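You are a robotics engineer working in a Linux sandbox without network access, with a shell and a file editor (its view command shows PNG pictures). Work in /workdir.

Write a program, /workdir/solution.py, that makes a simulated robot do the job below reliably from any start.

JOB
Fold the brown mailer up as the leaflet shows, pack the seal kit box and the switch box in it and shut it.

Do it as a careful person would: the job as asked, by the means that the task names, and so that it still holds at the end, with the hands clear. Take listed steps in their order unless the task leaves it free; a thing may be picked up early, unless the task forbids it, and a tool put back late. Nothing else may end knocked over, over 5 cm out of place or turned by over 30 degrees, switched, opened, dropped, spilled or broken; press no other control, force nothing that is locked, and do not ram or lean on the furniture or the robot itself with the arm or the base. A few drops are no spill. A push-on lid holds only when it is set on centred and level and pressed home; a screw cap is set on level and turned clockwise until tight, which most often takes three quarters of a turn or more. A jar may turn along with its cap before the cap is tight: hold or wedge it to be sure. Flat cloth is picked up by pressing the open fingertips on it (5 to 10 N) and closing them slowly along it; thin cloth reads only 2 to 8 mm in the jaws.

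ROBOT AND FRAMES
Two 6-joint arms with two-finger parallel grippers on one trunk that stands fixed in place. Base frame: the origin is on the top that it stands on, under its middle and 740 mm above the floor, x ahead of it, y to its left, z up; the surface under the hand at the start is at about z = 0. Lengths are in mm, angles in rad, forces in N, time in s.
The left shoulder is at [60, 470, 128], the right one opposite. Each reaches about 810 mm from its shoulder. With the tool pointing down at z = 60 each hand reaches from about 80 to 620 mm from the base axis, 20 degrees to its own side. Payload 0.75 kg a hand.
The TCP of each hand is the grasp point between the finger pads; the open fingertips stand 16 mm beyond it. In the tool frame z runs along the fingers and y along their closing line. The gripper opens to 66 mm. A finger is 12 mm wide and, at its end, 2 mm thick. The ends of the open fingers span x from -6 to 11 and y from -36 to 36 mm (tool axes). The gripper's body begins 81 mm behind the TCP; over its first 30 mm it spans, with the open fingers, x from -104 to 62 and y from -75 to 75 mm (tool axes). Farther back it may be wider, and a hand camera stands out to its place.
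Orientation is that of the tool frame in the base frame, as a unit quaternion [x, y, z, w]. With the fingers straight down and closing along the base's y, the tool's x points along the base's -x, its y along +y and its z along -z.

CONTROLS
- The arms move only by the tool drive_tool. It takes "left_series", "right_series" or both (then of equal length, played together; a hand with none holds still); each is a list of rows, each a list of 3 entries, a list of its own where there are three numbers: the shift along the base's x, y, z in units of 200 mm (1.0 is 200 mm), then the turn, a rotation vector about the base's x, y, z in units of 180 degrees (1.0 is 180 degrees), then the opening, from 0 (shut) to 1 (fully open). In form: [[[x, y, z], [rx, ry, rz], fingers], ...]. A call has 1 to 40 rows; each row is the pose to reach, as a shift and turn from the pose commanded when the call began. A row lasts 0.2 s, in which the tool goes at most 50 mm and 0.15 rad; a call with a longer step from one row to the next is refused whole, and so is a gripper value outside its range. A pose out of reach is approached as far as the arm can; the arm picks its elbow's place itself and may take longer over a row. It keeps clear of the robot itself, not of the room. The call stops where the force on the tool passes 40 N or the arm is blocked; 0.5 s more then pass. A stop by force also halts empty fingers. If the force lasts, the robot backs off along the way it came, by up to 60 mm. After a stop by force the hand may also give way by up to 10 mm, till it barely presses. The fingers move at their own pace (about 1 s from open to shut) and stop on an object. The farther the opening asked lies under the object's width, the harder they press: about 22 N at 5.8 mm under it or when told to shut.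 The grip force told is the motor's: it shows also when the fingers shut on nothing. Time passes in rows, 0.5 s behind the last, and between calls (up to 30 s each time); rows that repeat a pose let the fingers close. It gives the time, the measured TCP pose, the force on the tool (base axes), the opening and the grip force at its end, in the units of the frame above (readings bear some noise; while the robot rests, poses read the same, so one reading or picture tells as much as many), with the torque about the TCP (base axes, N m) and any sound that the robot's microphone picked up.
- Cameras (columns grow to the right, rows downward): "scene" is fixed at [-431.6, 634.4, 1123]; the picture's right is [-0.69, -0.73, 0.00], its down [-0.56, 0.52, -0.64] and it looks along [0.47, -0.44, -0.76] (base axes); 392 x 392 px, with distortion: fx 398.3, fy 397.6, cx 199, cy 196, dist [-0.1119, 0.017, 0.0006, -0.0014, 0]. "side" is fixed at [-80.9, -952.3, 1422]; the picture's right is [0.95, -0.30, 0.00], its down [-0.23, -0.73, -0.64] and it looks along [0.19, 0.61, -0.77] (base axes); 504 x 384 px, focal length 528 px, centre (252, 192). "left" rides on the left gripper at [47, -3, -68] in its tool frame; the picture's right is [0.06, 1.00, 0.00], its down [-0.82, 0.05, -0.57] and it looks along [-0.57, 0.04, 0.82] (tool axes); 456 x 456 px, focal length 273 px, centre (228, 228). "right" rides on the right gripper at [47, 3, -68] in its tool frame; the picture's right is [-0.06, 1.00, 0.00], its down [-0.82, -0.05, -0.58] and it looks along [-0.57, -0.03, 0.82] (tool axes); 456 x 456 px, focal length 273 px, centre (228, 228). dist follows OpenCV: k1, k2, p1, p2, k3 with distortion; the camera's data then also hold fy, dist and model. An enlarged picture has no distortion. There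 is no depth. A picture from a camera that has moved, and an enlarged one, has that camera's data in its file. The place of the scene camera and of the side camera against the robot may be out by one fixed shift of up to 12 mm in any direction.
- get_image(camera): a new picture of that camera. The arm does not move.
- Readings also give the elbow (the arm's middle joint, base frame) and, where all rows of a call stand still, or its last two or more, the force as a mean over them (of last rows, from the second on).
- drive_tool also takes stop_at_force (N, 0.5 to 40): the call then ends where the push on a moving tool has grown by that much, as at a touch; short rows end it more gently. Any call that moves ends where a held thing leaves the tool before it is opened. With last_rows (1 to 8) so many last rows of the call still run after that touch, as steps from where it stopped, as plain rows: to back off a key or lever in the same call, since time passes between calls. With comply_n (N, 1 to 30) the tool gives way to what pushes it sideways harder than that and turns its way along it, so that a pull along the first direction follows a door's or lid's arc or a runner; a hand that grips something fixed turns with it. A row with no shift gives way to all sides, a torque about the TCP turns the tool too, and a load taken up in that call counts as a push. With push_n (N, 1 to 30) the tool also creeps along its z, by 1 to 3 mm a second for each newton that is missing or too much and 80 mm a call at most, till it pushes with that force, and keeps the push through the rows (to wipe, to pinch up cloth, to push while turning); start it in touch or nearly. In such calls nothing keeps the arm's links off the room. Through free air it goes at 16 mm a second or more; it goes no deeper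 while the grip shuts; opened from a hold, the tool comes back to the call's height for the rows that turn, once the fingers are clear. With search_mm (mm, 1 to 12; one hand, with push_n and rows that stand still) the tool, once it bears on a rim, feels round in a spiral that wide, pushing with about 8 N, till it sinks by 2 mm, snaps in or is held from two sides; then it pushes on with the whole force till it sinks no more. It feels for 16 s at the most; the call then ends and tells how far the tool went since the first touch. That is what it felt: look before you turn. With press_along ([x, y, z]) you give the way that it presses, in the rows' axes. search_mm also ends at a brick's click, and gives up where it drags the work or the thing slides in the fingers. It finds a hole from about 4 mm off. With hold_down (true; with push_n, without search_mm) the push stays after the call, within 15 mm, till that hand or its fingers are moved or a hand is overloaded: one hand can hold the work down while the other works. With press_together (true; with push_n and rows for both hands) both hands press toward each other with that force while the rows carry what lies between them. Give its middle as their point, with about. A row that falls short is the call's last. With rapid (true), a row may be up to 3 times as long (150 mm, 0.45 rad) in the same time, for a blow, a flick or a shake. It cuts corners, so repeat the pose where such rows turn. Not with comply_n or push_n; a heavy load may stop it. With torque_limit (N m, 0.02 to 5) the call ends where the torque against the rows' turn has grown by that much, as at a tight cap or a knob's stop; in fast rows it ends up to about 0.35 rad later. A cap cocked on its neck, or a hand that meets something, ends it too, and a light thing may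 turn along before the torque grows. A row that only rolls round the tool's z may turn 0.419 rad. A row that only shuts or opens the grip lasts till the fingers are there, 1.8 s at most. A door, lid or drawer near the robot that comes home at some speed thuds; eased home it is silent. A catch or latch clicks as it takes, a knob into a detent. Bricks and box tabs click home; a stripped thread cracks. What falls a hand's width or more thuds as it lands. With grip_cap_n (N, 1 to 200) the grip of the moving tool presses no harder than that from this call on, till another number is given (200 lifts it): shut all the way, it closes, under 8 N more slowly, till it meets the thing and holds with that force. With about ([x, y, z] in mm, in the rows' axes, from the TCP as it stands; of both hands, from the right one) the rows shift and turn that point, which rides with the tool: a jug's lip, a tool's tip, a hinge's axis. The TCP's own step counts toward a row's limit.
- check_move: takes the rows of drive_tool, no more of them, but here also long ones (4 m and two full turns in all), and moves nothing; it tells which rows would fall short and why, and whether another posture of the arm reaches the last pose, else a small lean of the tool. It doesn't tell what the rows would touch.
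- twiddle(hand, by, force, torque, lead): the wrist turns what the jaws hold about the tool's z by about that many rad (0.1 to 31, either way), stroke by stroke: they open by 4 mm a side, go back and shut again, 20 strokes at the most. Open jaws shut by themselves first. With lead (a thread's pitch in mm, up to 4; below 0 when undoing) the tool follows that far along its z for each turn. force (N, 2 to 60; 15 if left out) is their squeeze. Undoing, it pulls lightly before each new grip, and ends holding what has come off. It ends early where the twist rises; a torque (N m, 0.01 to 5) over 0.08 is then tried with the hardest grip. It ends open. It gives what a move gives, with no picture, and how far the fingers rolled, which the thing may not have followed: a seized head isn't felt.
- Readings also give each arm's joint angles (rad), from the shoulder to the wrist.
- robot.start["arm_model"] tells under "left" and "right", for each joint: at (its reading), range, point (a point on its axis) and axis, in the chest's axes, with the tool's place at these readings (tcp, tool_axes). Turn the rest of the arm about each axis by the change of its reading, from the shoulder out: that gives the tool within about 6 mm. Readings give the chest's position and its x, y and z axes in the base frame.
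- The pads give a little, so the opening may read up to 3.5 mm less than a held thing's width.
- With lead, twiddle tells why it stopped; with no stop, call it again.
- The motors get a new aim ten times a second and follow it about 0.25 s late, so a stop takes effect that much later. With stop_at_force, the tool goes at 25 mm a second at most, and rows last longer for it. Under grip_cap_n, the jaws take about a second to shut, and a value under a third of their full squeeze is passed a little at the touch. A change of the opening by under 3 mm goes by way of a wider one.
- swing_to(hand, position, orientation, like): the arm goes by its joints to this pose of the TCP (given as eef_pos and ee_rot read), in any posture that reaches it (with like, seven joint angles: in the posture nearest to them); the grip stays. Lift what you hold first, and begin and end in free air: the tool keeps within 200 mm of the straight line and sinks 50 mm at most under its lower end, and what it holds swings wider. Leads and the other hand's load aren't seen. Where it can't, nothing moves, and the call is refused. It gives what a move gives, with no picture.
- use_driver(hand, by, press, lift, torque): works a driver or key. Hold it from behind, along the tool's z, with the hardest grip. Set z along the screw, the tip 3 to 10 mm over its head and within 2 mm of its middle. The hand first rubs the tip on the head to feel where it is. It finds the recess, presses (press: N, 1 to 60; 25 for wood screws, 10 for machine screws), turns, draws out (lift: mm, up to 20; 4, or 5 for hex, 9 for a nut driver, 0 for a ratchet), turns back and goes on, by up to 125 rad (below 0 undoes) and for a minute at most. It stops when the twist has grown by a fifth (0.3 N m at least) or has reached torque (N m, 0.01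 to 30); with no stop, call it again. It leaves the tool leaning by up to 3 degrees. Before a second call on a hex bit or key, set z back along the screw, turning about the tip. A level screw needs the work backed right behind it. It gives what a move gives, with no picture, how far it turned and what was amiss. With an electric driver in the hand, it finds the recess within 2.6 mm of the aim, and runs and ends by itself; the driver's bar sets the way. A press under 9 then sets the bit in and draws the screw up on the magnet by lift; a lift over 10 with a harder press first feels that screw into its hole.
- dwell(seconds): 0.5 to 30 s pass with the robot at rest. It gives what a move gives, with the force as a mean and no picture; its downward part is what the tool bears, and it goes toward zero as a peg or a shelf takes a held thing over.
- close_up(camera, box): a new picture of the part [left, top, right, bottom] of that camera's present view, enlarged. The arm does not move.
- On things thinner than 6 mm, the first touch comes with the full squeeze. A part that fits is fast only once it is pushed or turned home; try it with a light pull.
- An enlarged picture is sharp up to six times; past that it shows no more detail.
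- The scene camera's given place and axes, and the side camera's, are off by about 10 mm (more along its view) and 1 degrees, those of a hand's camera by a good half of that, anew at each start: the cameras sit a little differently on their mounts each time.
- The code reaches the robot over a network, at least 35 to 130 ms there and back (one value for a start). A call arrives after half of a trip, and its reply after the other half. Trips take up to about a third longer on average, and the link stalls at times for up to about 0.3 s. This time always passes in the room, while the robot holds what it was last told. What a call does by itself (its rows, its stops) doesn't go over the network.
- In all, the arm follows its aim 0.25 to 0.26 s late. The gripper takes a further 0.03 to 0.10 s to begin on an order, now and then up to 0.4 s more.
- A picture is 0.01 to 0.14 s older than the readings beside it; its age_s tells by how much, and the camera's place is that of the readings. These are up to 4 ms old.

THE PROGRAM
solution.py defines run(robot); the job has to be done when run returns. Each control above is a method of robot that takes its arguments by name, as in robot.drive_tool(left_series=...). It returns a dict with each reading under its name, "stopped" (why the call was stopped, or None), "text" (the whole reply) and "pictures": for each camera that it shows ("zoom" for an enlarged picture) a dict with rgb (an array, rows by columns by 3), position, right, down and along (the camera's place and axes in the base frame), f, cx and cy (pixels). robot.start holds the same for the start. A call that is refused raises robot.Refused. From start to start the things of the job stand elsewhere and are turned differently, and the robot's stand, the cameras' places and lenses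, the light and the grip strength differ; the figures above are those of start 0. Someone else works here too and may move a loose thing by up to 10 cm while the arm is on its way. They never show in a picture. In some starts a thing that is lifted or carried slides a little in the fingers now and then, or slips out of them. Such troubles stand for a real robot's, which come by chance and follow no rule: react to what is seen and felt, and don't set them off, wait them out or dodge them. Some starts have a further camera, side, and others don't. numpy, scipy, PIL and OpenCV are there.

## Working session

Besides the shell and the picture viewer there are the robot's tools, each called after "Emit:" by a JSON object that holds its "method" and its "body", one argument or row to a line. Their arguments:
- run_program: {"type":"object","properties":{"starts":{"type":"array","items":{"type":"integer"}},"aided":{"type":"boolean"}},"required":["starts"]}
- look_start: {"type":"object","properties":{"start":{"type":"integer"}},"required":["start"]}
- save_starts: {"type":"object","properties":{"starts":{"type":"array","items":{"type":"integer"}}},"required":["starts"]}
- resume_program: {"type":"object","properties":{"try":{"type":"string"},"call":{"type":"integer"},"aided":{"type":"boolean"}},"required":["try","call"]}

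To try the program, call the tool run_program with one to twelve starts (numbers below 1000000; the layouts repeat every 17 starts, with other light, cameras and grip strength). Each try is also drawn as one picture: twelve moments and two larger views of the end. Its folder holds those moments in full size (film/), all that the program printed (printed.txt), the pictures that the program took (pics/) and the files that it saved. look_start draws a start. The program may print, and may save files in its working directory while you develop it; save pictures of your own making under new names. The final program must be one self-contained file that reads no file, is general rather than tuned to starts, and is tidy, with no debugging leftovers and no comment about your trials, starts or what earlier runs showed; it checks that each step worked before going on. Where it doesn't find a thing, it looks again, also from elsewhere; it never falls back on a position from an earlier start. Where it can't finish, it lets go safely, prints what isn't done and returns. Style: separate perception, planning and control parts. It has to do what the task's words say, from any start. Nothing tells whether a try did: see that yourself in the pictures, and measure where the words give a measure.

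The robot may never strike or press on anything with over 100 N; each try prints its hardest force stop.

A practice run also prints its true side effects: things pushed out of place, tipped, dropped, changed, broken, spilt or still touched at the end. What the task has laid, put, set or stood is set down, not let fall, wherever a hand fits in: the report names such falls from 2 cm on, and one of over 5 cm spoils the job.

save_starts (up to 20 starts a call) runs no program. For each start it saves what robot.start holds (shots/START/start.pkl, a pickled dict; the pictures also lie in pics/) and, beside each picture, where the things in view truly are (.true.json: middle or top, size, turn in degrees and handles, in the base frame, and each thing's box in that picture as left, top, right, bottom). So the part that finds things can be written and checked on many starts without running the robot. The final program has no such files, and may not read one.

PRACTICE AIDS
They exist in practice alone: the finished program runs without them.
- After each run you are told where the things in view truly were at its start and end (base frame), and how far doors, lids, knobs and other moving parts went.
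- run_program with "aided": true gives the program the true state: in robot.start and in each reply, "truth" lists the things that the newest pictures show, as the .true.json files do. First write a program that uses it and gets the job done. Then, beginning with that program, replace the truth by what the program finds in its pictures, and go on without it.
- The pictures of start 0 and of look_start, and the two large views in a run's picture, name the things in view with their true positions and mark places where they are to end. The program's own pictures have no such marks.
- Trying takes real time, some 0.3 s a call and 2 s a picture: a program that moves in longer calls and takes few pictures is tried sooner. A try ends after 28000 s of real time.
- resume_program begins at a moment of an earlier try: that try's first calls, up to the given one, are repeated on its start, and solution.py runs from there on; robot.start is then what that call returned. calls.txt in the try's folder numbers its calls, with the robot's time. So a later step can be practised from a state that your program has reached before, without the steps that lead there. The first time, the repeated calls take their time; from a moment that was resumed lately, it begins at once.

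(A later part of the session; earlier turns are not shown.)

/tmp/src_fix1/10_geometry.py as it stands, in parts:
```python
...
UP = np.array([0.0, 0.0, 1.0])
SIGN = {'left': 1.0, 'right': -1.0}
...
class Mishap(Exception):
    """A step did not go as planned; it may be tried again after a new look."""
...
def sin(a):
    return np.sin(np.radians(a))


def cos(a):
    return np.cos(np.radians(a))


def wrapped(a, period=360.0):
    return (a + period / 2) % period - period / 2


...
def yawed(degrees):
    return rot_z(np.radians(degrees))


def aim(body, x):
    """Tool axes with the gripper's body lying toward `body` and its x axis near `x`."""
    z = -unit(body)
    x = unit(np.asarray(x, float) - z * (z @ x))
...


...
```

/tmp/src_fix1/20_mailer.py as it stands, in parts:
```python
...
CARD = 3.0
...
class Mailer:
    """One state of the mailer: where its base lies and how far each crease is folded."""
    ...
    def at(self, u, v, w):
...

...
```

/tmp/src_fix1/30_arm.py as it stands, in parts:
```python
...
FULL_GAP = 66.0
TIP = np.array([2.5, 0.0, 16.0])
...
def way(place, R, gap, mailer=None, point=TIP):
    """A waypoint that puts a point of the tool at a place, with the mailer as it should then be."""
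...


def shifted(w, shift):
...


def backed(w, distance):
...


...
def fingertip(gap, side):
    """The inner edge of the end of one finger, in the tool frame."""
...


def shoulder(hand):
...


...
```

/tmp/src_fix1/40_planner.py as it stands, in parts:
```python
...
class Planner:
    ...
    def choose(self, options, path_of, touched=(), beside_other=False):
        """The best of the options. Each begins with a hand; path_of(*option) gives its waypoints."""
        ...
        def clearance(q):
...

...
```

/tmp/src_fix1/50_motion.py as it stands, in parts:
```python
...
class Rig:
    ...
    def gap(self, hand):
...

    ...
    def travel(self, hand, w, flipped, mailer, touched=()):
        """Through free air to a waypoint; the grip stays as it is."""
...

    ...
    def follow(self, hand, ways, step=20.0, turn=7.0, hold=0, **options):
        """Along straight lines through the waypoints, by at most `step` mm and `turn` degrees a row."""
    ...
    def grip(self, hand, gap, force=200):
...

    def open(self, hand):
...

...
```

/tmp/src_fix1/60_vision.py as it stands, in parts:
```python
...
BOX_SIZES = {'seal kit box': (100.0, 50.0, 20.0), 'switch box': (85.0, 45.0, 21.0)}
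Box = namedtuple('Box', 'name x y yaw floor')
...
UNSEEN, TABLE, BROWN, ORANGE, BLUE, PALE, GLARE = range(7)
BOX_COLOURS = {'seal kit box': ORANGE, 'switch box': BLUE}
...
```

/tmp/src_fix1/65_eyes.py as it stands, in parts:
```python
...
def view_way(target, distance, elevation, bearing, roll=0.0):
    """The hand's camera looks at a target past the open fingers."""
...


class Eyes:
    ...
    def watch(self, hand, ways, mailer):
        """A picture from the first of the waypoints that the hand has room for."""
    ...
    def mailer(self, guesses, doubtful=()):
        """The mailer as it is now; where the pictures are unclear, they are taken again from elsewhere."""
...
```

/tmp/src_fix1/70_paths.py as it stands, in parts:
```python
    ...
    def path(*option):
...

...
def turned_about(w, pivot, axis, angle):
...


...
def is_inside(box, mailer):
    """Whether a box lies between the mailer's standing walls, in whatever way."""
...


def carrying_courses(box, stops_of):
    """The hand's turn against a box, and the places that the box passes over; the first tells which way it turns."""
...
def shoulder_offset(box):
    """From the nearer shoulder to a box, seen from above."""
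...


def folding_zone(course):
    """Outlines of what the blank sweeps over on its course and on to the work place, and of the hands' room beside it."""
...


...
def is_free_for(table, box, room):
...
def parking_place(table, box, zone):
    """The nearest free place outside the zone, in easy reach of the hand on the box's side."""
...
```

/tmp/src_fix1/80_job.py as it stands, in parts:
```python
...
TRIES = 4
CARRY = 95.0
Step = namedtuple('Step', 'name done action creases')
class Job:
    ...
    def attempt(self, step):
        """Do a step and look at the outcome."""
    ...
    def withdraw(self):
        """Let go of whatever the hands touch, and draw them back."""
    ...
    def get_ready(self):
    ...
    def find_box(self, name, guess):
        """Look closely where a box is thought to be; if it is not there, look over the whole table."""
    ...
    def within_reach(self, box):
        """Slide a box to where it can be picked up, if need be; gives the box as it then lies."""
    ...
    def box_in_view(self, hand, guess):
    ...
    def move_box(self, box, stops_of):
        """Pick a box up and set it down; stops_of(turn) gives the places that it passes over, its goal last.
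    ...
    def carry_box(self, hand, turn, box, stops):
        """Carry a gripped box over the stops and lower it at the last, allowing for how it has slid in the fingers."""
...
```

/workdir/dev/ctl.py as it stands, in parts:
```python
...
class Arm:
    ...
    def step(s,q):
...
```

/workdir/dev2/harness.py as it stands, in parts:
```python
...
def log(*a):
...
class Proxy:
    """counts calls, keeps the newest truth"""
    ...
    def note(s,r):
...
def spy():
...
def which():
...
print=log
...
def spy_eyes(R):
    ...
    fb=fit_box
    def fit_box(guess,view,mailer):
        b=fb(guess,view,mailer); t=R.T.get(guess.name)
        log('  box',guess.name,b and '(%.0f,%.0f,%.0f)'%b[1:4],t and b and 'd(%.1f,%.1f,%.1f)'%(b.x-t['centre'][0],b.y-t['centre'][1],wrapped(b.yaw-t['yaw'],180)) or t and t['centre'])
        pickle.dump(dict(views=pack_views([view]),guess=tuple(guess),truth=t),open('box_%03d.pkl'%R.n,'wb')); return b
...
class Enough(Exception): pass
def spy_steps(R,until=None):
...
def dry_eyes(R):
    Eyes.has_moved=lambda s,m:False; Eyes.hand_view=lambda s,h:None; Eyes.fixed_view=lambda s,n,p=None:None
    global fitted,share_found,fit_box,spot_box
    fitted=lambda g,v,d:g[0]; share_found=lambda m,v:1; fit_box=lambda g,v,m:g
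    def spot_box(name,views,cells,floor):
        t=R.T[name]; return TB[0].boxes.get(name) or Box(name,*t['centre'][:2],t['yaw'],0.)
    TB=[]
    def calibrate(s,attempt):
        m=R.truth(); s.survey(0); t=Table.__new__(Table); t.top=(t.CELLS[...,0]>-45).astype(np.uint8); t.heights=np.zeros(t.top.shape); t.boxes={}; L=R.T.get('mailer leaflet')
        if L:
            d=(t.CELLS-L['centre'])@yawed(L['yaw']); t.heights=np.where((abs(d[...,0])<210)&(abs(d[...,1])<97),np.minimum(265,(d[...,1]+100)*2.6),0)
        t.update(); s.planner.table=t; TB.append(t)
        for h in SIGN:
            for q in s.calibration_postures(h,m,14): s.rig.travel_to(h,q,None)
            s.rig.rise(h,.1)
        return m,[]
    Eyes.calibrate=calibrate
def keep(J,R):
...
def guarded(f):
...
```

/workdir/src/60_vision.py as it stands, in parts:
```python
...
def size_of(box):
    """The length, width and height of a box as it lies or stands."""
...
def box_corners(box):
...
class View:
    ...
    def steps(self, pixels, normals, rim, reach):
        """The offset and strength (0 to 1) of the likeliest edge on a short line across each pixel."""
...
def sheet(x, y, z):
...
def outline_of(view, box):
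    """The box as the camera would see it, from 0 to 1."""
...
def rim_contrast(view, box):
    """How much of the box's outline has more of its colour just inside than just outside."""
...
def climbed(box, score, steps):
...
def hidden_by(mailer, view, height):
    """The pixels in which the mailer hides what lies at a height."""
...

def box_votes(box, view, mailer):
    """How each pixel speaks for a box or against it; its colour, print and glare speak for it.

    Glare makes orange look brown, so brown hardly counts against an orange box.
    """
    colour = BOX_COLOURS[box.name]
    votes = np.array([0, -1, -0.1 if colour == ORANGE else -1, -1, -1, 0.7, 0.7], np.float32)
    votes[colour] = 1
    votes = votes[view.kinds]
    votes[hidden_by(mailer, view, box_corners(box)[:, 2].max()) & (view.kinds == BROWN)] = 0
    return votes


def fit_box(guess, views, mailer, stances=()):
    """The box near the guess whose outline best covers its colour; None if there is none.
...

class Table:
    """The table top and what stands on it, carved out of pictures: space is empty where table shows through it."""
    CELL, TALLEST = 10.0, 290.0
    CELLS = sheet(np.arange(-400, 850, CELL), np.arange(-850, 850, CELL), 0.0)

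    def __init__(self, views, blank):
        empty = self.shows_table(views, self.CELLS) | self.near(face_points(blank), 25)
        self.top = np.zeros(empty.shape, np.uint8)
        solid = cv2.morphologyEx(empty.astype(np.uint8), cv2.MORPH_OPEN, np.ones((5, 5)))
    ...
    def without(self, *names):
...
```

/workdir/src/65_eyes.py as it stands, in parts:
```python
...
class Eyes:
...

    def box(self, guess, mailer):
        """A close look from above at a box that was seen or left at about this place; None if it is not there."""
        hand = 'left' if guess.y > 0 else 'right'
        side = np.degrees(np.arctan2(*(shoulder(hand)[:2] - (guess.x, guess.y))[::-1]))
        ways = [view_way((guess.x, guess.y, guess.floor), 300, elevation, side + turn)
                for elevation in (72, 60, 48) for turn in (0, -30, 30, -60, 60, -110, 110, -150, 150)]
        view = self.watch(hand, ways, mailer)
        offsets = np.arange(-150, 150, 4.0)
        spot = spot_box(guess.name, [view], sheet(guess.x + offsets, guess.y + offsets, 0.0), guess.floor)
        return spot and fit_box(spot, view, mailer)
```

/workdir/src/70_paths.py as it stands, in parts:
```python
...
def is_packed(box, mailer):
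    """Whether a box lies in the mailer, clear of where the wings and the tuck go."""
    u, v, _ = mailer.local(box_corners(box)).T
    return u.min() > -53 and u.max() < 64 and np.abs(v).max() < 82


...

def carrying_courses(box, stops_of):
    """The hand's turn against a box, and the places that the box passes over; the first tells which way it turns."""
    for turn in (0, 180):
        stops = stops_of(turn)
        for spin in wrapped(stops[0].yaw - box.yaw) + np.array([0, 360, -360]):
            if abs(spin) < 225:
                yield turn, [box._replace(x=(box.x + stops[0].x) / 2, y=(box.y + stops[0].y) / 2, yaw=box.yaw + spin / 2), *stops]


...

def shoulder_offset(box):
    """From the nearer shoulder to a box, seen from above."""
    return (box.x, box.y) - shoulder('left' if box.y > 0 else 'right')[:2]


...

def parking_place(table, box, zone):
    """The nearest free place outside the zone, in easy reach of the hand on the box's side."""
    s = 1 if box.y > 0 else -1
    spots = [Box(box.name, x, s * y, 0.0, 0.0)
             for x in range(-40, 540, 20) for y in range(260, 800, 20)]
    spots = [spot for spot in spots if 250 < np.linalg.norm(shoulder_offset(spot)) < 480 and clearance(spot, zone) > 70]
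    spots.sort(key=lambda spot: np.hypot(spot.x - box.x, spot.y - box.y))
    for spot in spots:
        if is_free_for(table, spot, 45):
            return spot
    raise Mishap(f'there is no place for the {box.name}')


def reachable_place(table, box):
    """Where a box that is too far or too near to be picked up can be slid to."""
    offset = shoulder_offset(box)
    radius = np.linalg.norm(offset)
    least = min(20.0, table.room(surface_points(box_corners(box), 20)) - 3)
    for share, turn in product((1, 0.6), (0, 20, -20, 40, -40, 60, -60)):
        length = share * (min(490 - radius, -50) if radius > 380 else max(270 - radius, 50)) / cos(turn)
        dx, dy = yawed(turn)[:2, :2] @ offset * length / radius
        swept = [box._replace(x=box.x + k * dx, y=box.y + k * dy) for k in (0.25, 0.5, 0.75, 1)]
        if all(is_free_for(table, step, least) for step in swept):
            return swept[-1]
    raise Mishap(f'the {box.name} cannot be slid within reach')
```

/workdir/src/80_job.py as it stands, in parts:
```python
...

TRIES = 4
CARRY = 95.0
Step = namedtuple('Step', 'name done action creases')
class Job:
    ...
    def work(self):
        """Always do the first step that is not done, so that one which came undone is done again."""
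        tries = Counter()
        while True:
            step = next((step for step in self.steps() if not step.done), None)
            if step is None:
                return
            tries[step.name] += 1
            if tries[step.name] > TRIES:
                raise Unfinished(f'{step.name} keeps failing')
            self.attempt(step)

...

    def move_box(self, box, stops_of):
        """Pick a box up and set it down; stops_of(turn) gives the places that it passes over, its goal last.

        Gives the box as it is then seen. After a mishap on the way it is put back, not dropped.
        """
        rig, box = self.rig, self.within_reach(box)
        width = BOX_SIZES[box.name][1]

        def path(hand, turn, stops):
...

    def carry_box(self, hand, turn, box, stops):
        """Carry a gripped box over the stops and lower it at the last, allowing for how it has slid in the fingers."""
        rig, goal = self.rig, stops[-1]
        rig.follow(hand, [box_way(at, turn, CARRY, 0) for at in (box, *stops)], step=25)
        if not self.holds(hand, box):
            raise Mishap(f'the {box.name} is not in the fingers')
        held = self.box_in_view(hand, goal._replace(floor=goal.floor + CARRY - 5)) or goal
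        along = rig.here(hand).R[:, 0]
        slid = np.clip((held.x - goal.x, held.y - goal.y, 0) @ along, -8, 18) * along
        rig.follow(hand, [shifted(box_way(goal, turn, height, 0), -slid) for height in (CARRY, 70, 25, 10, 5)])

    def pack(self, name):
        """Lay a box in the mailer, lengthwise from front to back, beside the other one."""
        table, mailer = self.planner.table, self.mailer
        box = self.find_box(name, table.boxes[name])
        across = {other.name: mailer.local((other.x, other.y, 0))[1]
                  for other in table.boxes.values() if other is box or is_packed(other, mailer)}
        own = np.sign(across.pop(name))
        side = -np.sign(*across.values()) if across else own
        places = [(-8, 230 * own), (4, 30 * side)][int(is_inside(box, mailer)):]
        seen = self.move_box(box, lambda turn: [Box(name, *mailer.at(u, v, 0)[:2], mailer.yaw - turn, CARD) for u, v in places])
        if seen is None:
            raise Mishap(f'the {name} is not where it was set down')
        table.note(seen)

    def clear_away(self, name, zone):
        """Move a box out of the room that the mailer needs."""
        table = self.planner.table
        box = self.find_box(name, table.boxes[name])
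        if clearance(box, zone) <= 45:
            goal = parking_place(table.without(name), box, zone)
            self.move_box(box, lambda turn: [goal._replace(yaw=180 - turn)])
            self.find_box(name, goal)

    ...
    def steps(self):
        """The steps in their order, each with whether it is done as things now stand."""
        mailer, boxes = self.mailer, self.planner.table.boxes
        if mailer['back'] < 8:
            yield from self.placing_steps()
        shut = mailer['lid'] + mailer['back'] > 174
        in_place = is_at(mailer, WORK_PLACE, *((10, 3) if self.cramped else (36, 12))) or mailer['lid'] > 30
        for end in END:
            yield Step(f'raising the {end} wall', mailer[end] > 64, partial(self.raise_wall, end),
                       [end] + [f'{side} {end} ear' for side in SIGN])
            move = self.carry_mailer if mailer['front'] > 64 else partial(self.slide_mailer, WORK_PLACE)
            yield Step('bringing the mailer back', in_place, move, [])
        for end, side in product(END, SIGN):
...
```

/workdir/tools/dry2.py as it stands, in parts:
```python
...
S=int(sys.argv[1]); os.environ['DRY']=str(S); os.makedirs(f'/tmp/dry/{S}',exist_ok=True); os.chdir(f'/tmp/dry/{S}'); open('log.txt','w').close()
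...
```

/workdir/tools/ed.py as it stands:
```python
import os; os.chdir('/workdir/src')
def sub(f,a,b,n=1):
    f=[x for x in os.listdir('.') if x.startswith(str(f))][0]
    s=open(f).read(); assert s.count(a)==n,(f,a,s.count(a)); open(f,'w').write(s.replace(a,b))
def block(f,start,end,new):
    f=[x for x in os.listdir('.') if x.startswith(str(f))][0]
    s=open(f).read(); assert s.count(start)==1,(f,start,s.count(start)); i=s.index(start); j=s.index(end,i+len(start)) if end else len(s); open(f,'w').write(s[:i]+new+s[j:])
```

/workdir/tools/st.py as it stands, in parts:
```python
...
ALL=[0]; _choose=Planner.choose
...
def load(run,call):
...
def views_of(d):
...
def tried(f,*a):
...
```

```bash
cd /workdir; export OMP_NUM_THREADS=1; cat > /tmp/e3.py <<'EOF'
exec(open('/workdir/tools/ed.py').read())
block(60,'def box_votes(','class Table','''def fit_box(guess, view, mailer, stances=()):
    """The box near the guess whose outline best covers its colour, print and glare; None if there is none.

    It stands as guessed, unless one of the stances fits clearly better.
    Glare makes orange look brown, so brown hardly counts against an orange box.
    """
    colour = BOX_COLOURS[guess.name]
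    votes = np.array([0, -1, -0.1 if colour == ORANGE else -1, -1, -1, 0.7, 0.7], np.float32)
    votes[colour] = 1
    votes = votes[view.kinds]
    votes[hidden_by(mailer, view, box_corners(guess)[:, 2].max()) & (view.kinds == BROWN)] = 0

    def cover(box):
        return float((outline_of(view, box) * votes).sum())

    def contrast(box):
        return rim_contrast(view, box)

    def placed(box):
        box = max((climbed(box._replace(yaw=yaw), cover, (12, 12, 8, 8, 4, 4)) for yaw in range(0, 180, 30)), key=cover)
        return climbed(box, cover, (4, 2, 2, 1))

    box = max((placed(guess._replace(stance=stance)) for stance in stances or [guess.stance]),
              key=lambda box: cover(box) * (1.1 if box.stance == guess.stance else 1))
    for _ in range(2):
        box = climbed(box, contrast, (1, 0.5))
        box = max((box._replace(x=box.x + d * cos(box.yaw), y=box.y + d * sin(box.yaw)) for d in np.arange(-14, 14.1, 0.5)),
                  key=contrast)
    inside = (outline_of(view, box) > 0.5) & (votes != 0)
    return box if inside.any() and np.mean(votes[inside] == -1) < 0.2 and np.mean(view.kinds[inside] == colour) > 0.08 else None


''')
sub(65,'return spot and fit_box(spot, view, mailer)','return spot and fit_box(spot, view, mailer, STANCES)')
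EOF
python /tmp/e3.py
cat > tools/stances.py <<'EOF'
# saved pictures of flat boxes from afar: the ratio of the best standing cover to the flat one
exec(open('/workdir/tools/st.py').read())
from multiprocessing import Pool
def one(f):
    d=pickle.load(open(f,'rb')); t=d['truth']; g=Box(*d['guess']); v=views_of(d)[0]
    if not t or np.linalg.norm(v.position-(g.x,g.y,g.floor))<240: return None
    D=os.path.dirname(f); n=int(f[-7:-4]); S=sorted(glob.glob(D+'/state_*.pkl')); S=[x for x in S if int(x[-7:-4])<=n] or S[:1]
    m=Mailer(*pickle.load(open(S[-1],'rb'))['mailer'])
    colour=BOX_COLOURS[g.name]; votes=np.array([0,-1,-0.1 if colour==ORANGE else -1,-1,-1,.7,.7],np.float32); votes[colour]=1; votes=votes[v.kinds]
    votes[hidden_by(m,v,box_corners(g)[:,2].max())&(v.kinds==BROWN)]=0
    cover=lambda b:float((outline_of(v,b)*votes).sum())
    def placed(box):
        box=max((climbed(box._replace(yaw=yaw),cover,(12,12,8,8,4,4)) for yaw in range(0,180,30)),key=cover); return climbed(box,cover,(4,2,2,1))
    B=[placed(g._replace(stance=s)) for s in STANCES]
    return f.split('runs/')[1],g.name,t.get('tilt'),[cover(b) for b in B],[rim_contrast(v,b) for b in B]
F=sorted(sum([glob.glob('/workdir/runs/%s*/box_*.pkl'%r) for r in sys.argv[1:]],[]))
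with Pool(2) as p: R=[r for r in p.map(one,F,1) if r]
pickle.dump(R,open('/tmp/stances.pkl','wb'))
R.sort(key=lambda r:-max(r[3][1:])/max(r[3][0],1))
for r in R[:14]: print(r[0],r[1][:4],r[2],np.round(r[3]),np.round(r[4]),'%.2f'%(max(r[3][1:])/max(r[3][0],1)))
print(len(R))
EOF
cat /tmp/looks_new.txt; ls runs/05*/box_*.pkl runs/06*/box_*.pkl | wc -l
```

```text
458
ls: cannot access 'runs/06*/box_*.pkl': No such file or directory
```

```bash
cd /workdir; export OMP_NUM_THREADS=1; sed -n 40,84p src/30_arm.py; cat > /tmp/e4.py <<'EOF'
exec(open('/workdir/tools/ed.py').read())
block(65,'    def box(self, guess, mailer):',None,'''    def box(self, guess, mailer):
        """A close look from above at a box that was seen or left at about this place; None if it is not there.

        A box that does not seem to lie flat is looked at from another side too.
        """
        hand = 'left' if guess.y > 0 else 'right'
        side = np.degrees(np.arctan2(*(shoulder(hand)[:2] - (guess.x, guess.y))[::-1]))
        offsets, turns = np.arange(-150, 150, 4.0), (0, -30, 30, -60, 60, -110, 110, -150, 150)
        for order in (turns, turns[3:] + turns[:3]):
            ways = [view_way((guess.x, guess.y, guess.floor), 300, elevation, side + turn)
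                    for elevation in (72, 60, 48) for turn in order]
            view = self.watch(hand, ways, mailer)
            spot = spot_box(guess.name, [view], sheet(guess.x + offsets, guess.y + offsets, 0.0), guess.floor)
            guess = spot and fit_box(spot, view, mailer, STANCES)
            if guess is None or guess.stance == 'flat':
                break
        return guess
''')
sub(70,'''    return u.min() > -53 and u.max() < 64''','''    return box.stance == 'flat' and u.min() > -53 and u.max() < 64''')
block(70,'def carrying_courses(','def shoulder_offset','''def carrying_courses(box, routes):
    """Each route is the hand's turn against a box, and the places that the box passes over, its goal last.

    A place is put before these that tells which way round the box turns.
    """
    for turn, stops in routes:
        for spin in wrapped(stops[0].yaw - box.yaw) + np.array([0, 360, -360]):
            if abs(spin) < 225:
                yield turn, [box._replace(x=(box.x + stops[0].x) / 2, y=(box.y + stops[0].y) / 2, yaw=box.yaw + spin / 2), *stops]


def box_way(box, turn, height, gap, mailer=None):
    """The fingers stand on either side of a box, across its width, their tips at a height over its floor.

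    One that stands on its side or end is held as near its top as one that lies flat.
    """
    R = aim(UP, (cos(box.yaw + turn), sin(box.yaw + turn), 0))
    taller = size_of(box)[2] - BOX_SIZES[box.name][2]
    return way((box.x, box.y, box.floor + taller + height), R, gap, mailer, TIP + (14, 0, 0))


def standing_by(place, stance, yaw):
    """Where a box has to stand, so that it lies at a place once it is leaned over."""
    box = place._replace(stance=stance, yaw=yaw)
    dx, dy, _ = yawed(yaw)[:, 1] * sum(size_of(box)[1:]) / 2
    return box._replace(x=box.x - dx, y=box.y - dy)


def laying_ways(box, turn, mailer=None):
    """Ways that lean a standing box over its bottom edge, and ways in which the lower finger lets it down."""
    (along, across, _), (_, thickness, height) = yawed(box.yaw).T, size_of(box)
    edge = (box.x, box.y, box.floor) + across * thickness / 2
    leaning = [turned_about(box_way(box, turn, 7, 0, mailer), edge, along, -angle) for angle in range(0, 51, 10)]
    lowering = [way(edge + across * (height + beyond) + 7 * UP, leaning[-1].R, 50, mailer, fingertip(50, -cos(turn)))
                for beyond in (-12, 15)]
    return leaning, lowering + [backed(lowering[-1], 40)]


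''')
block(80,'    def move_box(','    def carry_box','''    def bring_box(self, box, routes):
        """Pick a box up and lower it at the end of one of the routes; gives the hand, its turn and that place.

        After a mishap on the way the box is put back, not dropped.
        """
        rig, box = self.rig, self.within_reach(box)
        if any(stops[-1].stance != box.stance for _, stops in routes):
            raise Mishap(f'the {box.name} is {box.stance} now')
        width = size_of(box)[1]

        def path(hand, turn, stops):
            heights = [(box, 6), (box, CARRY)] + [(stop, CARRY) for stop in stops] + [(stops[-1], 6)]
            ways = [box_way(at, turn, height, width + 12, self.mailer) for at, height in heights]
            return ways if box.stance == 'flat' else sum(laying_ways(stops[-1], turn, self.mailer), ways)

        options = [(hand, *course) for hand in SIGN for course in carrying_courses(box, routes)]
        plan = self.choose(options, path, ('things',), True)
        hand, turn, stops = plan.option
        rig.open(hand)
        rig.travel(hand, box_way(box, turn, CARRY, FULL_GAP), plan.flipped, self.mailer)
        seen = self.box_in_view(hand, box)
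        if seen is None or np.hypot(seen.x - box.x, seen.y - box.y) > 12:
            raise Mishap(f'the {box.name} has moved')
        box = seen._replace(yaw=box.yaw + wrapped(seen.yaw - box.yaw, 180))
        opening = width + (9 if is_inside(box, self.mailer) else 15)
        rig.follow(hand, [box_way(box, turn, height, opening) for height in (70, 40, 14, 5)])
        rig.grip(hand, 0, 18)
        try:
            self.carry_box(hand, turn, box, stops)
        except Mishap:
            if self.holds(hand, box):
                here, above = rig.here(hand), box_way(box, turn, CARRY, 0)
                rig.follow(hand, [shifted(here, (above.P - here.P) * UP), above, box_way(box, turn, 5, 0)])
            raise
        return hand, turn, stops[-1]

    def holds(self, hand, box):
        return abs(self.rig.gap(hand) - size_of(box)[1]) < 6

''')
sub(80,'''    def pack(self, name):''','''    def move_box(self, box, routes):
        """Lay a box down at the end of one of the routes; gives it as it is then seen."""
        rig = self.rig
        hand, _, goal = self.bring_box(box, routes)
        rig.grip(hand, size_of(box)[1] + 9)
        self.planner.table.note(goal)
        rig.follow(hand, [shifted(rig.here(hand), 115 * UP)], step=30)
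        rig.open(hand)
        return self.box_in_view(hand, goal)

    def lay_flat(self, name):
        """Take a box that has come to stand on its side or end to a free place, and lean it over there."""
        rig, table = self.rig, self.planner.table
        box = self.find_box(name, table.boxes[name])
        if box.stance != 'flat':
            place = parking_place(table.without(name), box, folding_zone([self.mailer]))
            routes = [(turn, [standing_by(place, box.stance, yaw)]) for turn, yaw in product((0, 180), range(0, 360, 45))]
            hand, turn, goal = self.bring_box(box, routes)
            table.note(goal)
            leaning, lowering = laying_ways(goal, turn)
            rig.follow(hand, leaning, loose=True)
            rig.grip(hand, lowering[0].gap)
            rig.follow(hand, lowering, step=8)
            self.find_box(name, place)

    def pack(self, name):''')
sub(80,'''        seen = self.move_box(box, lambda turn: [Box(name, *mailer.at(u, v, 0)[:2], mailer.yaw - turn, CARD) for u, v in places])
''','''        seen = self.move_box(box, [(turn, [Box(name, *mailer.at(u, v, 0)[:2], mailer.yaw - turn, CARD) for u, v in places])
                                   for turn in (0, 180)])
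''')
sub(80,'self.move_box(box, lambda turn: [goal._replace(yaw=180 - turn)])','self.move_box(box, [(turn, [goal._replace(yaw=180 - turn)]) for turn in (0, 180)])')
sub(80,'''        if mailer['back'] < 8:
            yield from''','''        for name, box in list(boxes.items()):
            yield Step(f'laying the {name} flat', box.stance == 'flat', partial(self.lay_flat, name), [])
        if mailer['back'] < 8:
            yield from''')
sub(80,'TRIES = 4\n','TRIES, STEP_TRIES = 4, 6\n')
sub(80,'if tries[step.name] > TRIES:','if tries[step.name] > STEP_TRIES:')
EOF
python /tmp/e4.py
sed -i 's/def fit_box(guess,view,mailer):/def fit_box(guess,view,mailer,stances=()):/; s/b=fb(guess,view,mailer); t=/b=fb(guess,view,mailer,stances); t=/; s/fit_box=lambda g,v,m:g/fit_box=lambda g,v,m,s=():g/; s/log(.  box.,guess.name,b and /log("  box",guess.name,b and b.stance,t and "tilt %s"%t.get("tilt"),b and /' dev2/harness.py; grep -n "box" dev2/harness.py | cut -c1-200; cat /tmp/looks_new.txt; cat tools/dryall.sh; cat tools/dry2.py
```

```text
    """TCP, tool axes, a point on each joint's axis, and those axes, for the drawn geometry."""
    s = -SIGN[hand]
    base = rot_z(s * q[0])
    upper = base @ rot_y(q[1])
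    fore = upper @ rot_y(q[2])
    rolled = fore @ rot_z(s * q[3])
    pitched = rolled @ rot_y(q[4])
    tool = pitched @ rot_z(s * q[5])
    start = shoulder(hand)
    elbow = start + upper @ UPPER_ARM
    wrist = elbow + fore[:, 2] * FOREARM
    axes = np.array([s * UP, base[:, 1], base[:, 1], s * fore[:, 2], rolled[:, 1], s * pitched[:, 2]])
    return wrist + tool[:, 2] * WRIST_TO_TCP, tool, np.array([start, start, elbow, wrist, wrist, wrist]), axes


def reach_wrist(hand, wrist):
    """The first three joints that put the wrist at a place, or None."""
    offset = wrist - shoulder(hand)
    radius, upper = np.hypot(*offset[:2]), np.linalg.norm(UPPER_ARM)
    c = (offset @ offset - upper ** 2 - FOREARM ** 2) / (2 * upper * FOREARM)
    if abs(c) > 1:
        return None
    bend, kink = np.arccos(c), np.arctan2(UPPER_ARM[0], UPPER_ARM[2])
    pitch = np.arctan2(radius, offset[2]) - np.arctan2(FOREARM * np.sin(bend), upper + FOREARM * c)
    return np.array([-SIGN[hand] * np.arctan2(offset[1], offset[0]), pitch - kink, bend + kink])


def solve_joints(hand, P, R, flipped):
    """Joint angles for a pose, with the wrist bent one way or the other; None if out of reach."""
    s = -SIGN[hand]
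    q = reach_wrist(hand, P - R[:, 2] * WRIST_TO_TCP)
    if q is None:
        return None
    M = (rot_z(s * q[0]) @ rot_y(q[1] + q[2])).T @ R
    roll, pitch, spin = np.arctan2(M[1, 2], M[0, 2]), np.arccos(np.clip(M[2, 2], -1, 1)), np.arctan2(M[2, 1], -M[2, 0])
    if flipped:
        roll, pitch, spin = roll - np.copysign(np.pi, roll), -pitch, spin - np.copysign(np.pi, spin)
    return np.array([*q, s * roll, pitch, s * spin])


class Arm:
    """One arm as it truly is: the errors of its readings, and how its joints sag and stick.

    `errors` holds six joint offsets, the turn and shift of the hand camera on its mount,
    and the turn and shift of the arm's foot.
90:    global fit_box
91:    fb=fit_box
92:    def fit_box(guess,view,mailer,stances=()):
94:        log("  box",guess.name,b and b.stance,t and "tilt %s"%t.get("tilt"),b and '(%.0f,%.0f,%.0f)'%b[1:4],t and b and 'd(%.1f,%.1f,%.1f)'%(b.x-t['centre'][0],b.y-t['centre'][1],wrapped(b.yaw-t['y
95:        pickle.dump(dict(views=pack_views([view]),guess=tuple(guess),truth=t),open('box_%03d.pkl'%R.n,'wb')); return b
111:    global fitted,share_found,fit_box,spot_box
112:    fitted=lambda g,v,d:g[0]; share_found=lambda m,v:1; fit_box=lambda g,v,m,s=():g
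113:    def spot_box(name,views,cells,floor):
114:        t=R.T[name]; return TB[0].boxes.get(name) or Box(name,*t['centre'][:2],t['yaw'],0.)
117:        m=R.truth(); s.survey(0); t=Table.__new__(Table); t.top=(t.CELLS[...,0]>-45).astype(np.uint8); t.heights=np.zeros(t.top.shape); t.boxes={}; L=R.T.get('mailer leaflet')
129:    pickle.dump(dict(arms={h:dict(vars(a)) for h,a in J.rig.arms.items()},eyes={k:v for k,v in vars(J.eyes).items() if k in('whole','fixed','mounts')},mailer=state(J.mailer),table=(t.top,t.heights
138:    t=J.planner.table=Table.__new__(Table); t.top,t.heights,b=d['table']; t.boxes={k:Box(*v) for k,v in b.items()}; t.update()
#!/bin/bash
# dry run of all layouts: only trouble and tight plans
cd /workdir; for s in ${@:-$(seq 0 16)}; do echo $s; done | xargs -P2 -I{} sh -c 'python tools/dry2.py {} > /tmp/dry_{}.txt 2>&1'
for s in ${@:-$(seq 0 16)}; do echo "== $s: $(grep -cE '^####' /tmp/dry/$s/log.txt) steps"; awk '/^####/{h=$0; if(/clear|slid/)print "  "$0} /^  plan/{if(match($0,/ -[0-9]+ \{/)){m=substr($0,RSTART+1,RLENGTH-3)+0; if(m<-8&&!(h~/rolling the left/&&m>-13)) print "  "substr(h,6,24) substr($0,1,170)}} !/^####|^  plan|^[0-9]/{print "  "substr($0,1,160)}' /tmp/dry/$s/log.txt | head -${N:-7}; done
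# offline kinematic dry run: python tools/dry2.py START [call numbers to draw]
import sys; exec(open('/workdir/tools/layouts.py').read().split("if __name__")[0]); _truth=truth; _mont=mont
exec(open('/workdir/solution.py').read())
S=int(sys.argv[1]); os.environ['DRY']=str(S); os.makedirs(f'/tmp/dry/{S}',exist_ok=True); os.chdir(f'/tmp/dry/{S}'); open('log.txt','w').close()
class Fake:
    class Refused(Exception): pass
    def __init__(s):
        s.start=pickle.load(open(f'/workdir/shots/{S}/start.pkl','rb')); s.start['truth']=[dict(t) for t in _truth(S).values()]; s.start['dry']=True
        s.q={h:np.array(s.start[h+'_joint angles'])[[0,1,3,4,5,6]] for h in SIGN}; s.gap={h:66. for h in SIGN}; s.t=0; s.frames={}
    def reply(s):
        r=dict(s.start); r.update(stopped=None,text='click click',time=s.t); r['truth']=[]
        for h in SIGN: q=s.q[h]; r[h+'_joint angles']=[q[0],q[1],0,*q[2:]]; r[h+'_finger_gap']=max(s.gap[h],47 if getattr(s,'cap',0)==18 else 8.5 if getattr(s,'thick',0) else 2.2)
        J=getattr(s,'job',None)
        if J: s.frames[J.rig.robot.n]=({h:(*a.pose(a.q),a.gap,linkage(h,a.q)[2]) for h,a in J.rig.arms.items()},LAST[0] or J.mailer)
        return r
    def solve(s,h,P,R,ref):
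        c=[q for q in (solve_joints(h,P,R,f) for f in (0,1)) if q is not None]
        if not c: log('  UNREACHABLE',h,P); return ref
        q=min(c,key=lambda q:np.abs(q-ref).sum())
        if min((q-JOINT_LOW).min(),(JOINT_HIGH-q).min())<0: log('  LIMIT',h,q)
        return q
    def swing_to(s,hand,position,orientation,like): s.t+=2; s.q[hand]=s.solve(hand,np.array(position),Rotation.from_quat(orientation).as_matrix(),np.array(like)[[0,1,3,4,5,6]]); return s.reply()
    def drive_tool(s,**kw):
        s.cap=kw.get('grip_cap_n',getattr(s,'cap',0))
        for h in SIGN:
            if h+'_series' not in kw: continue
            P,R=linkage(h,s.q[h])[:2]; s.t+=.6+.2*len(kw[h+'_series'])
            for d,r,g in kw[h+'_series']:
                q=s.solve(h,P+200*np.array(d),rotation(np.pi*np.array(r))@R,s.q[h])
                if np.abs(q-s.q[h]).max()>.6: log('  JUMP',h,s.q[h],q)
                s.q[h]=q; s.gap[h]=66*g
        return s.reply()
    def dwell(s,seconds): s.t+=seconds; return s.reply()
LAST=[None]; _f=Rig.follow
def _follow(s,hand,ways,*a,**k): LAST[0]=ways[-1].mailer or LAST[0]; _f(s,hand,ways,*a,**k)
Rig.follow=_follow
def draw(fr,tag):
    H,m=fr; c=m.at(0,0,0); ims=[]
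    for ax in ([[0,-1,0],[-1,0,0]],[[1,0,0],[0,0,-1]],[[0,-1,0],[0,0,-1]]):
        ax=np.array(ax,float); im=np.full((260 if ax[1,2] else 330,420,3),255,np.uint8); o=np.array([210,245 if ax[1,2] else 170])
        px=lambda P:np.round(((np.array(P)-c)@m.axes)@ax.T*.7+o).astype(np.int32)
        for n,t in PANELS.items(): cv2.polylines(im,[px([m.point(n,*p) for p in t.outline])],True,(0,110,200),1,cv2.LINE_AA)
        for h,(P,R,gap,pts) in H.items():
            col=(200,0,0) if h=='left' else (0,140,0)
            for V in HAND_PARTS+[finger_corners(gap,1),finger_corners(gap,-1)]: cv2.polylines(im,[cv2.convexHull(px(P+V@R.T))],True,col,1,cv2.LINE_AA)
            cv2.polylines(im,[px([pts[0],pts[2],pts[3]])],False,col,2)
        ims.append(im)
    im=np.vstack(ims); cv2.putText(im,tag,(5,20),0,.6,(0,0,0),2); return im
R_=Fake()
_th=Job.take_hold
def _take(s,plan,w,opening,thickness=CARD): R_.thick=thickness>5; _th(s,plan,w,opening,thickness); R_.thick=0
Job.take_hold=_take
try: run(R_)
finally: sys.stdout.write(''.join(l[:170].rstrip()+'\n' for l in open('log.txt') if not l[0].isdigit() or 'MISHAP' in l)[:7000]+'time %d\n'%R_.t)
if len(sys.argv)>2: cv2.imwrite('/workdir/view/a.png',_mont([draw(R_.frames[int(i)],i) for i in sys.argv[2].split(',')],4))
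```

```bash
cd /workdir; export OMP_NUM_THREADS=1; cat > dev2/x7.py <<'EOF'
def tumble(J,name,goal=None):
    """practice only: turn a box by a right angle about its width"""
    rig=J.rig; table=J.planner.table
    box=J.within_reach(J.find_box(name,table.boxes[name]))
    L,W,H=size_of(box); c=np.array([box.x,box.y,H/2+2])
    goal=goal or parking_place(table.without(name),box,folding_zone([J.mailer]))
    def path(hand,turn,sense,t0,spin):
        ax=yawed(box.yaw)[:,1]
        w=turned_about(way(c,aim(UP,(cos(box.yaw+turn),sin(box.yaw+turn),0)),W+14,J.mailer,TIP-(0,0,3)),c,ax,-sense*t0)
        ws=[backed(w,80),w,shifted(w,100*UP)]; c1=c+100*UP; move=np.array([goal.x-box.x,goal.y-box.y,0])
        ws+=[shifted(turned_about(turned_about(ws[2],c1,ax,sense*90*k),c1,UP,spin*k),move*k) for k in (.25,.5,.75,1)]
        last=shifted(ws[-1],(L/2+2.5-c1[2])*UP)
        return ws+[shifted(last,15*UP),last,backed(last,90)]
    plan=J.choose(product(SIGN,(0,180),(1,-1),(35,45),(0,60,-60,120,-120)),path,('things',),True)
    ws=path(*plan.option); hand=plan.hand
    rig.grip(hand,ws[0].gap); rig.travel(hand,ws[0],plan.flipped,J.mailer); rig.follow(hand,[backed(ws[1],30),ws[1]])
    rig.grip(hand,0,25); rig.follow(hand,[w._replace(gap=0) for w in ws[2:-1]]); rig.grip(hand,W+14); rig.follow(hand,ws[-1:])
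    return J.find_box(name,goal)
def run(robot):
    spy(); R=Proxy(robot); J=Job(R); spy_eyes(R); spy_steps(R)
    def f():
        J.get_ready(); keep(J,R)
        for name,n in product(BOX_SIZES,(1,2) if which()%2 else (2,1)):
            try:
                for k in range(n):
                    b=tumble(J,name); log('==== TUMBLED',b,R.T[name])
                    if b.stance=='flat': break
            except Mishap as e: log('==== tumble failed',e); J.withdraw()
            for k in range(3):
                step=next(s for s in J.steps() if not s.done)
                if 'laying' not in step.name: break
                J.attempt(step); log('==== AFTER',J.planner.table.boxes[name],R.T[name])
    guarded(f)
EOF
cat > /tmp/t4.py <<'EOF'
exec(open('/workdir/tools/st.py').read())
run,call=sys.argv[1],int(sys.argv[2])
for name,st in product(BOX_SIZES,list(STANCES)[1:]):
    J=load(run,call); J.fake.thick=0
    t=J.planner.table; b=t.boxes[name]._replace(stance=st); t.note(b)
    J.find_box=lambda n,g:g; J.box_in_view=lambda h,g:g; J.holds=lambda h,b:True
    ALL[0]=2; t0=time.time(); print(name,st,np.round(b[1:4])); tried(J.lay_flat,name); print('   %.0fs'%(time.time()-t0))
EOF
ls runs/057_start105/state_* | tr '\n' ' '; grep -n '####' runs/057_start105/log.txt | grep -i pack; cat /tmp/looks_new.txt
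```

```text
runs/057_start105/state_139.pkl runs/057_start105/state_167.pkl runs/057_start105/state_222.pkl runs/057_start105/state_282.pkl runs/057_start105/state_311.pkl runs/057_start105/state_340.pkl runs/057_start105/state_368.pkl runs/057_start105/state_396.pkl runs/057_start105/state_424.pkl runs/057_start105/state_452.pkl runs/057_start105/state_501.pkl 
```

```bash
cd /workdir; export OMP_NUM_THREADS=1; grep -l 'packing the switch' runs/0*/log.txt | tail -12; r=$(grep -l 'packing the switch' runs/0*/log.txt | tail -1); grep '#### pack' $r; ps aux | grep looks | head -3
```

```text
runs/052_start44/log.txt
runs/052_start45/log.txt
runs/052_start47/log.txt
runs/052_start50/log.txt
runs/054_start34/log.txt
runs/054_start36/log.txt
runs/054_start37/log.txt
runs/054_start40/log.txt
runs/054_start41/log.txt
runs/054_start42/log.txt
runs/054_start46/log.txt
runs/054_start49/log.txt
#### packing the seal kit box at call 593
#### packing the seal kit box at call 615
#### packing the switch box at call 641
```

```bash
cd /workdir; export OMP_NUM_THREADS=1; python /tmp/t4.py 054_start49 641 2>&1 | cut -c1-220; python /tmp/t4.py 057_start105 139 2>&1 | cut -c1-220
```

```text
seal kit box on its side [279. -26.  -1.]
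    -3 ('right', 0, [Box(name='seal kit box', x=(349.56873426518007), y=(-125.44414313214573), yaw=(-90.5463589748686  {'tuck': -3, 'right wing': 11}
    -7 ('right', 0, [Box(name='seal kit box', x=(349.56873426518007), y=(-160.44414313214574), yaw=(-0.54635897486864  {'right wing': -4, 'lid': -2, 'tuck': 6}
   3s
seal kit box on its end [279. -26.  -1.]
    6 ('right', 0, [Box(name='seal kit box', x=(349.56873426518007), y=(-112.94414313214573), yaw=(-90.5463589748686  {'right wing': 10, 'tuck': 11}
    -2 ('right', 0, [Box(name='seal kit box', x=(328.3555308295837), y=(-121.7309396965493), yaw=(-68.04635897486864)  {'tuck': -1, 'right wing': 8}
   3s
switch box on its side [ 315. -421.   -0.]
    25 ('right', 180)  {}
    13 ('right', 0)  {}
    25 ('right', 180)  {}
    13 ('right', 0)  {}
    20 ('right', 180, [Box(name='switch box', x=(305.83273811042193), y=(-438.83273811042193), yaw=(-67.75), floor=0.  {}
    18 ('right', 180, [Box(name='switch box', x=(301.0), y=(-450.5), yaw=(-45.25), floor=0.0, stance='on its side'),   {}
   2s
switch box on its end [ 315. -421.   -0.]
    25 ('right', 180)  {}
    13 ('right', 0)  {}
    25 ('right', 180)  {}
    13 ('right', 0)  {}
    17 ('right', 180, [Box(name='switch box', x=(298.7616702985565), y=(-431.7616702985565), yaw=(-67.75), floor=0.0,  {}
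    13 ('right', 0, [Box(name='switch box', x=(317.5), y=(-424.0), yaw=(-90.25), floor=0.0, stance='on its end'), Box  {}
   2s
seal kit box on its side [ 412. -330.    2.]
    31 ('right', 180)  {}
    27 ('right', 0)  {}
    31 ('right', 180)  {}
    27 ('right', 0)  {}
    17 ('right', 180, [Box(name='seal kit box', x=(428.12436867076457), y=(-347.62436867076457), yaw=(23.25), floor=0  {}
    8 ('right', 0, [Box(name='seal kit box', x=(415.75), y=(-352.75), yaw=(0.75), floor=0.0, stance='on its side'),   {'things': 9}
   1s
seal kit box on its end [ 412. -330.    2.]
    31 ('right', 180)  {}
    26 ('right', 0)  {}
    31 ('right', 180)  {}
    26 ('right', 0)  {}
    1 ('right', 0, [Box(name='seal kit box', x=(415.75), y=(-365.25), yaw=(0.75), floor=0.0, stance='on its end'), B  {'things': 1, 'joints': 11}
    -1 ('right', 180, [Box(name='seal kit box', x=(445.75), y=(-335.25), yaw=(45.75), floor=0.0, stance='on its end')  {'shoulder': 0}
   1s
switch box on its side [ 236. -192.   36.]
    31 ('right', 180)  {}
    28 ('right', 0)  {}
    31 ('right', 180)  {}
    28 ('right', 0)  {}
    14 ('right', 180, [Box(name='switch box', x=(329.91726188957807), y=(-327.91726188957807), yaw=(40.75), floor=0.0  {}
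    -7 ('right', 180, [Box(name='switch box', x=(306.58273811042193), y=(-304.58273811042193), yaw=(-49.25), floor=0.  {'things': -6}
   1s
switch box on its end [ 236. -192.   36.]
    31 ('right', 180)  {}
    28 ('right', 0)  {}
    31 ('right', 180)  {}
    28 ('right', 0)  {}
    -7 ('right', 180, [Box(name='switch box', x=(299.5116702985565), y=(-297.5116702985565), yaw=(-49.25), floor=0.0,  {'things': -7}
    -8 ('right', 180, [Box(name='switch box', x=(336.9883297014435), y=(-334.9883297014435), yaw=(40.75), floor=0.0,   {'things': -8}
   1s
```

```bash
cd /workdir; export OMP_NUM_THREADS=1; cat > /tmp/e5.py <<'EOF'
exec(open('/workdir/tools/ed.py').read())
block(70,'def parking_place(','def reachable_place','''def parking_place(table, box, zone, rooms=(45,)):
    """The nearest place outside the zone with the first of the rooms that can be had, in easy reach on the box's side."""
    s = 1 if box.y > 0 else -1
    spots = [Box(box.name, x, s * y, 0.0, 0.0)
             for x in range(-40, 540, 20) for y in range(260, 800, 20)]
    spots = [spot for spot in spots if 250 < np.linalg.norm(shoulder_offset(spot)) < 480 and clearance(spot, zone) > 70]
    spots.sort(key=lambda spot: np.hypot(spot.x - box.x, spot.y - box.y))
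    for room, spot in product(rooms, spots):
        if is_free_for(table, spot, room):
            return spot
    raise Mishap(f'there is no place for the {box.name}')


''')
sub(80,"parking_place(table.without(name), box, folding_zone([self.mailer]))","parking_place(table.without(name), box, folding_zone([self.mailer])[:1], (100, 70, 45))")
sub(80,"for turn, yaw in product((0, 180), range(0, 360, 45))]\n            hand, turn, goal","for turn, yaw in product((0, 180), range(0, 360, 30))]\n            hand, turn, goal")
EOF
python /tmp/e5.py; sed -i 's/ALL\[0\]=2/ALL[0]=1/' /tmp/t4.py; (python /tmp/t4.py 054_start49 641;  python /tmp/t4.py 057_start105 139; python /tmp/t4.py 054_start34 $(grep -m1 '#### packing the switch' runs/054_start34/log.txt | awk '{print $NF}') ) 2>&1 | grep -v '^ *[0-9]* (.*[0-9])  {' | sed 's/Box(name=.[a-z ]*., //' | cut -c1-200; cat /tmp/looks_new.txt
```

```text
seal kit box on its side [279. -26.  -1.]
    7 ('right', 0, [x=(264.41328969895244), y=(-134.19414313214574), yaw=(-60.5463589748686  {'right wing': 8}
   4s
seal kit box on its end [279. -26.  -1.]
    13 ('right', 0, [x=(253.58797215164694), y=(-127.94414313214571), yaw=(-60.5463589748686  {}
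   4s
switch box on its side [ 315. -421.   -0.]
    23 ('right', 180, [x=(309.25), y=(-434.7894191624432), yaw=(-15.25), floor=0.0, stance='on  {}
   3s
switch box on its end [ 315. -421.   -0.]
    23 ('right', 180, [x=(304.25), y=(-443.44967320028763), yaw=(-15.25), floor=0.0, stance='o  {}
   3s
seal kit box on its side [ 412. -330.    2.]
    23 ('right', 180, [x=(404.5), y=(-350.4054445662277), yaw=(15.75), floor=0.0, stance='on  {}
   1s
seal kit box on its end [ 412. -330.    2.]
    14 ('right', 0, [x=(395.75), y=(-365.25), yaw=(0.75), floor=0.0, stance='on its end'), B  {}
   2s
switch box on its side [ 236. -192.   36.]
    26 ('right', 0, [x=(278.25), y=(-319.75), yaw=(-71.75), floor=0.0, stance='on its side'),   {}
   2s
switch box on its end [ 236. -192.   36.]
    26 ('right', 0, [x=(278.25), y=(-309.75), yaw=(-71.75), floor=0.0, stance='on its end'), B  {}
   2s
seal kit box on its side [279. -29.  -1.]
    -10 ('right', 180, [x=(397.1062960775678), y=(-144.44045852365966), yaw=(44.2693517742304  {'lid': -6, 'tuck': -4, 'right wing': -1}
   3s
seal kit box on its end [279. -29.  -1.]
    -8 ('right', 180, [x=(409.6062960775678), y=(-144.44045852365966), yaw=(44.2693517742304  {'tuck': -3, 'right wing': -1, 'lid': -1, 'joints': 8}
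   3s
switch box on its side [ 279. -340.   -0.]
    22 ('right', 180, [x=(287.75), y=(-354.5394191624432), yaw=(14.75), floor=0.0, stance='on   {}
   4s
switch box on its end [ 279. -340.   -0.]
    23 ('right', 0, [x=(266.25), y=(-317.30032679971237), yaw=(-75.25), floor=0.0, stance='on   {}
   3s
```

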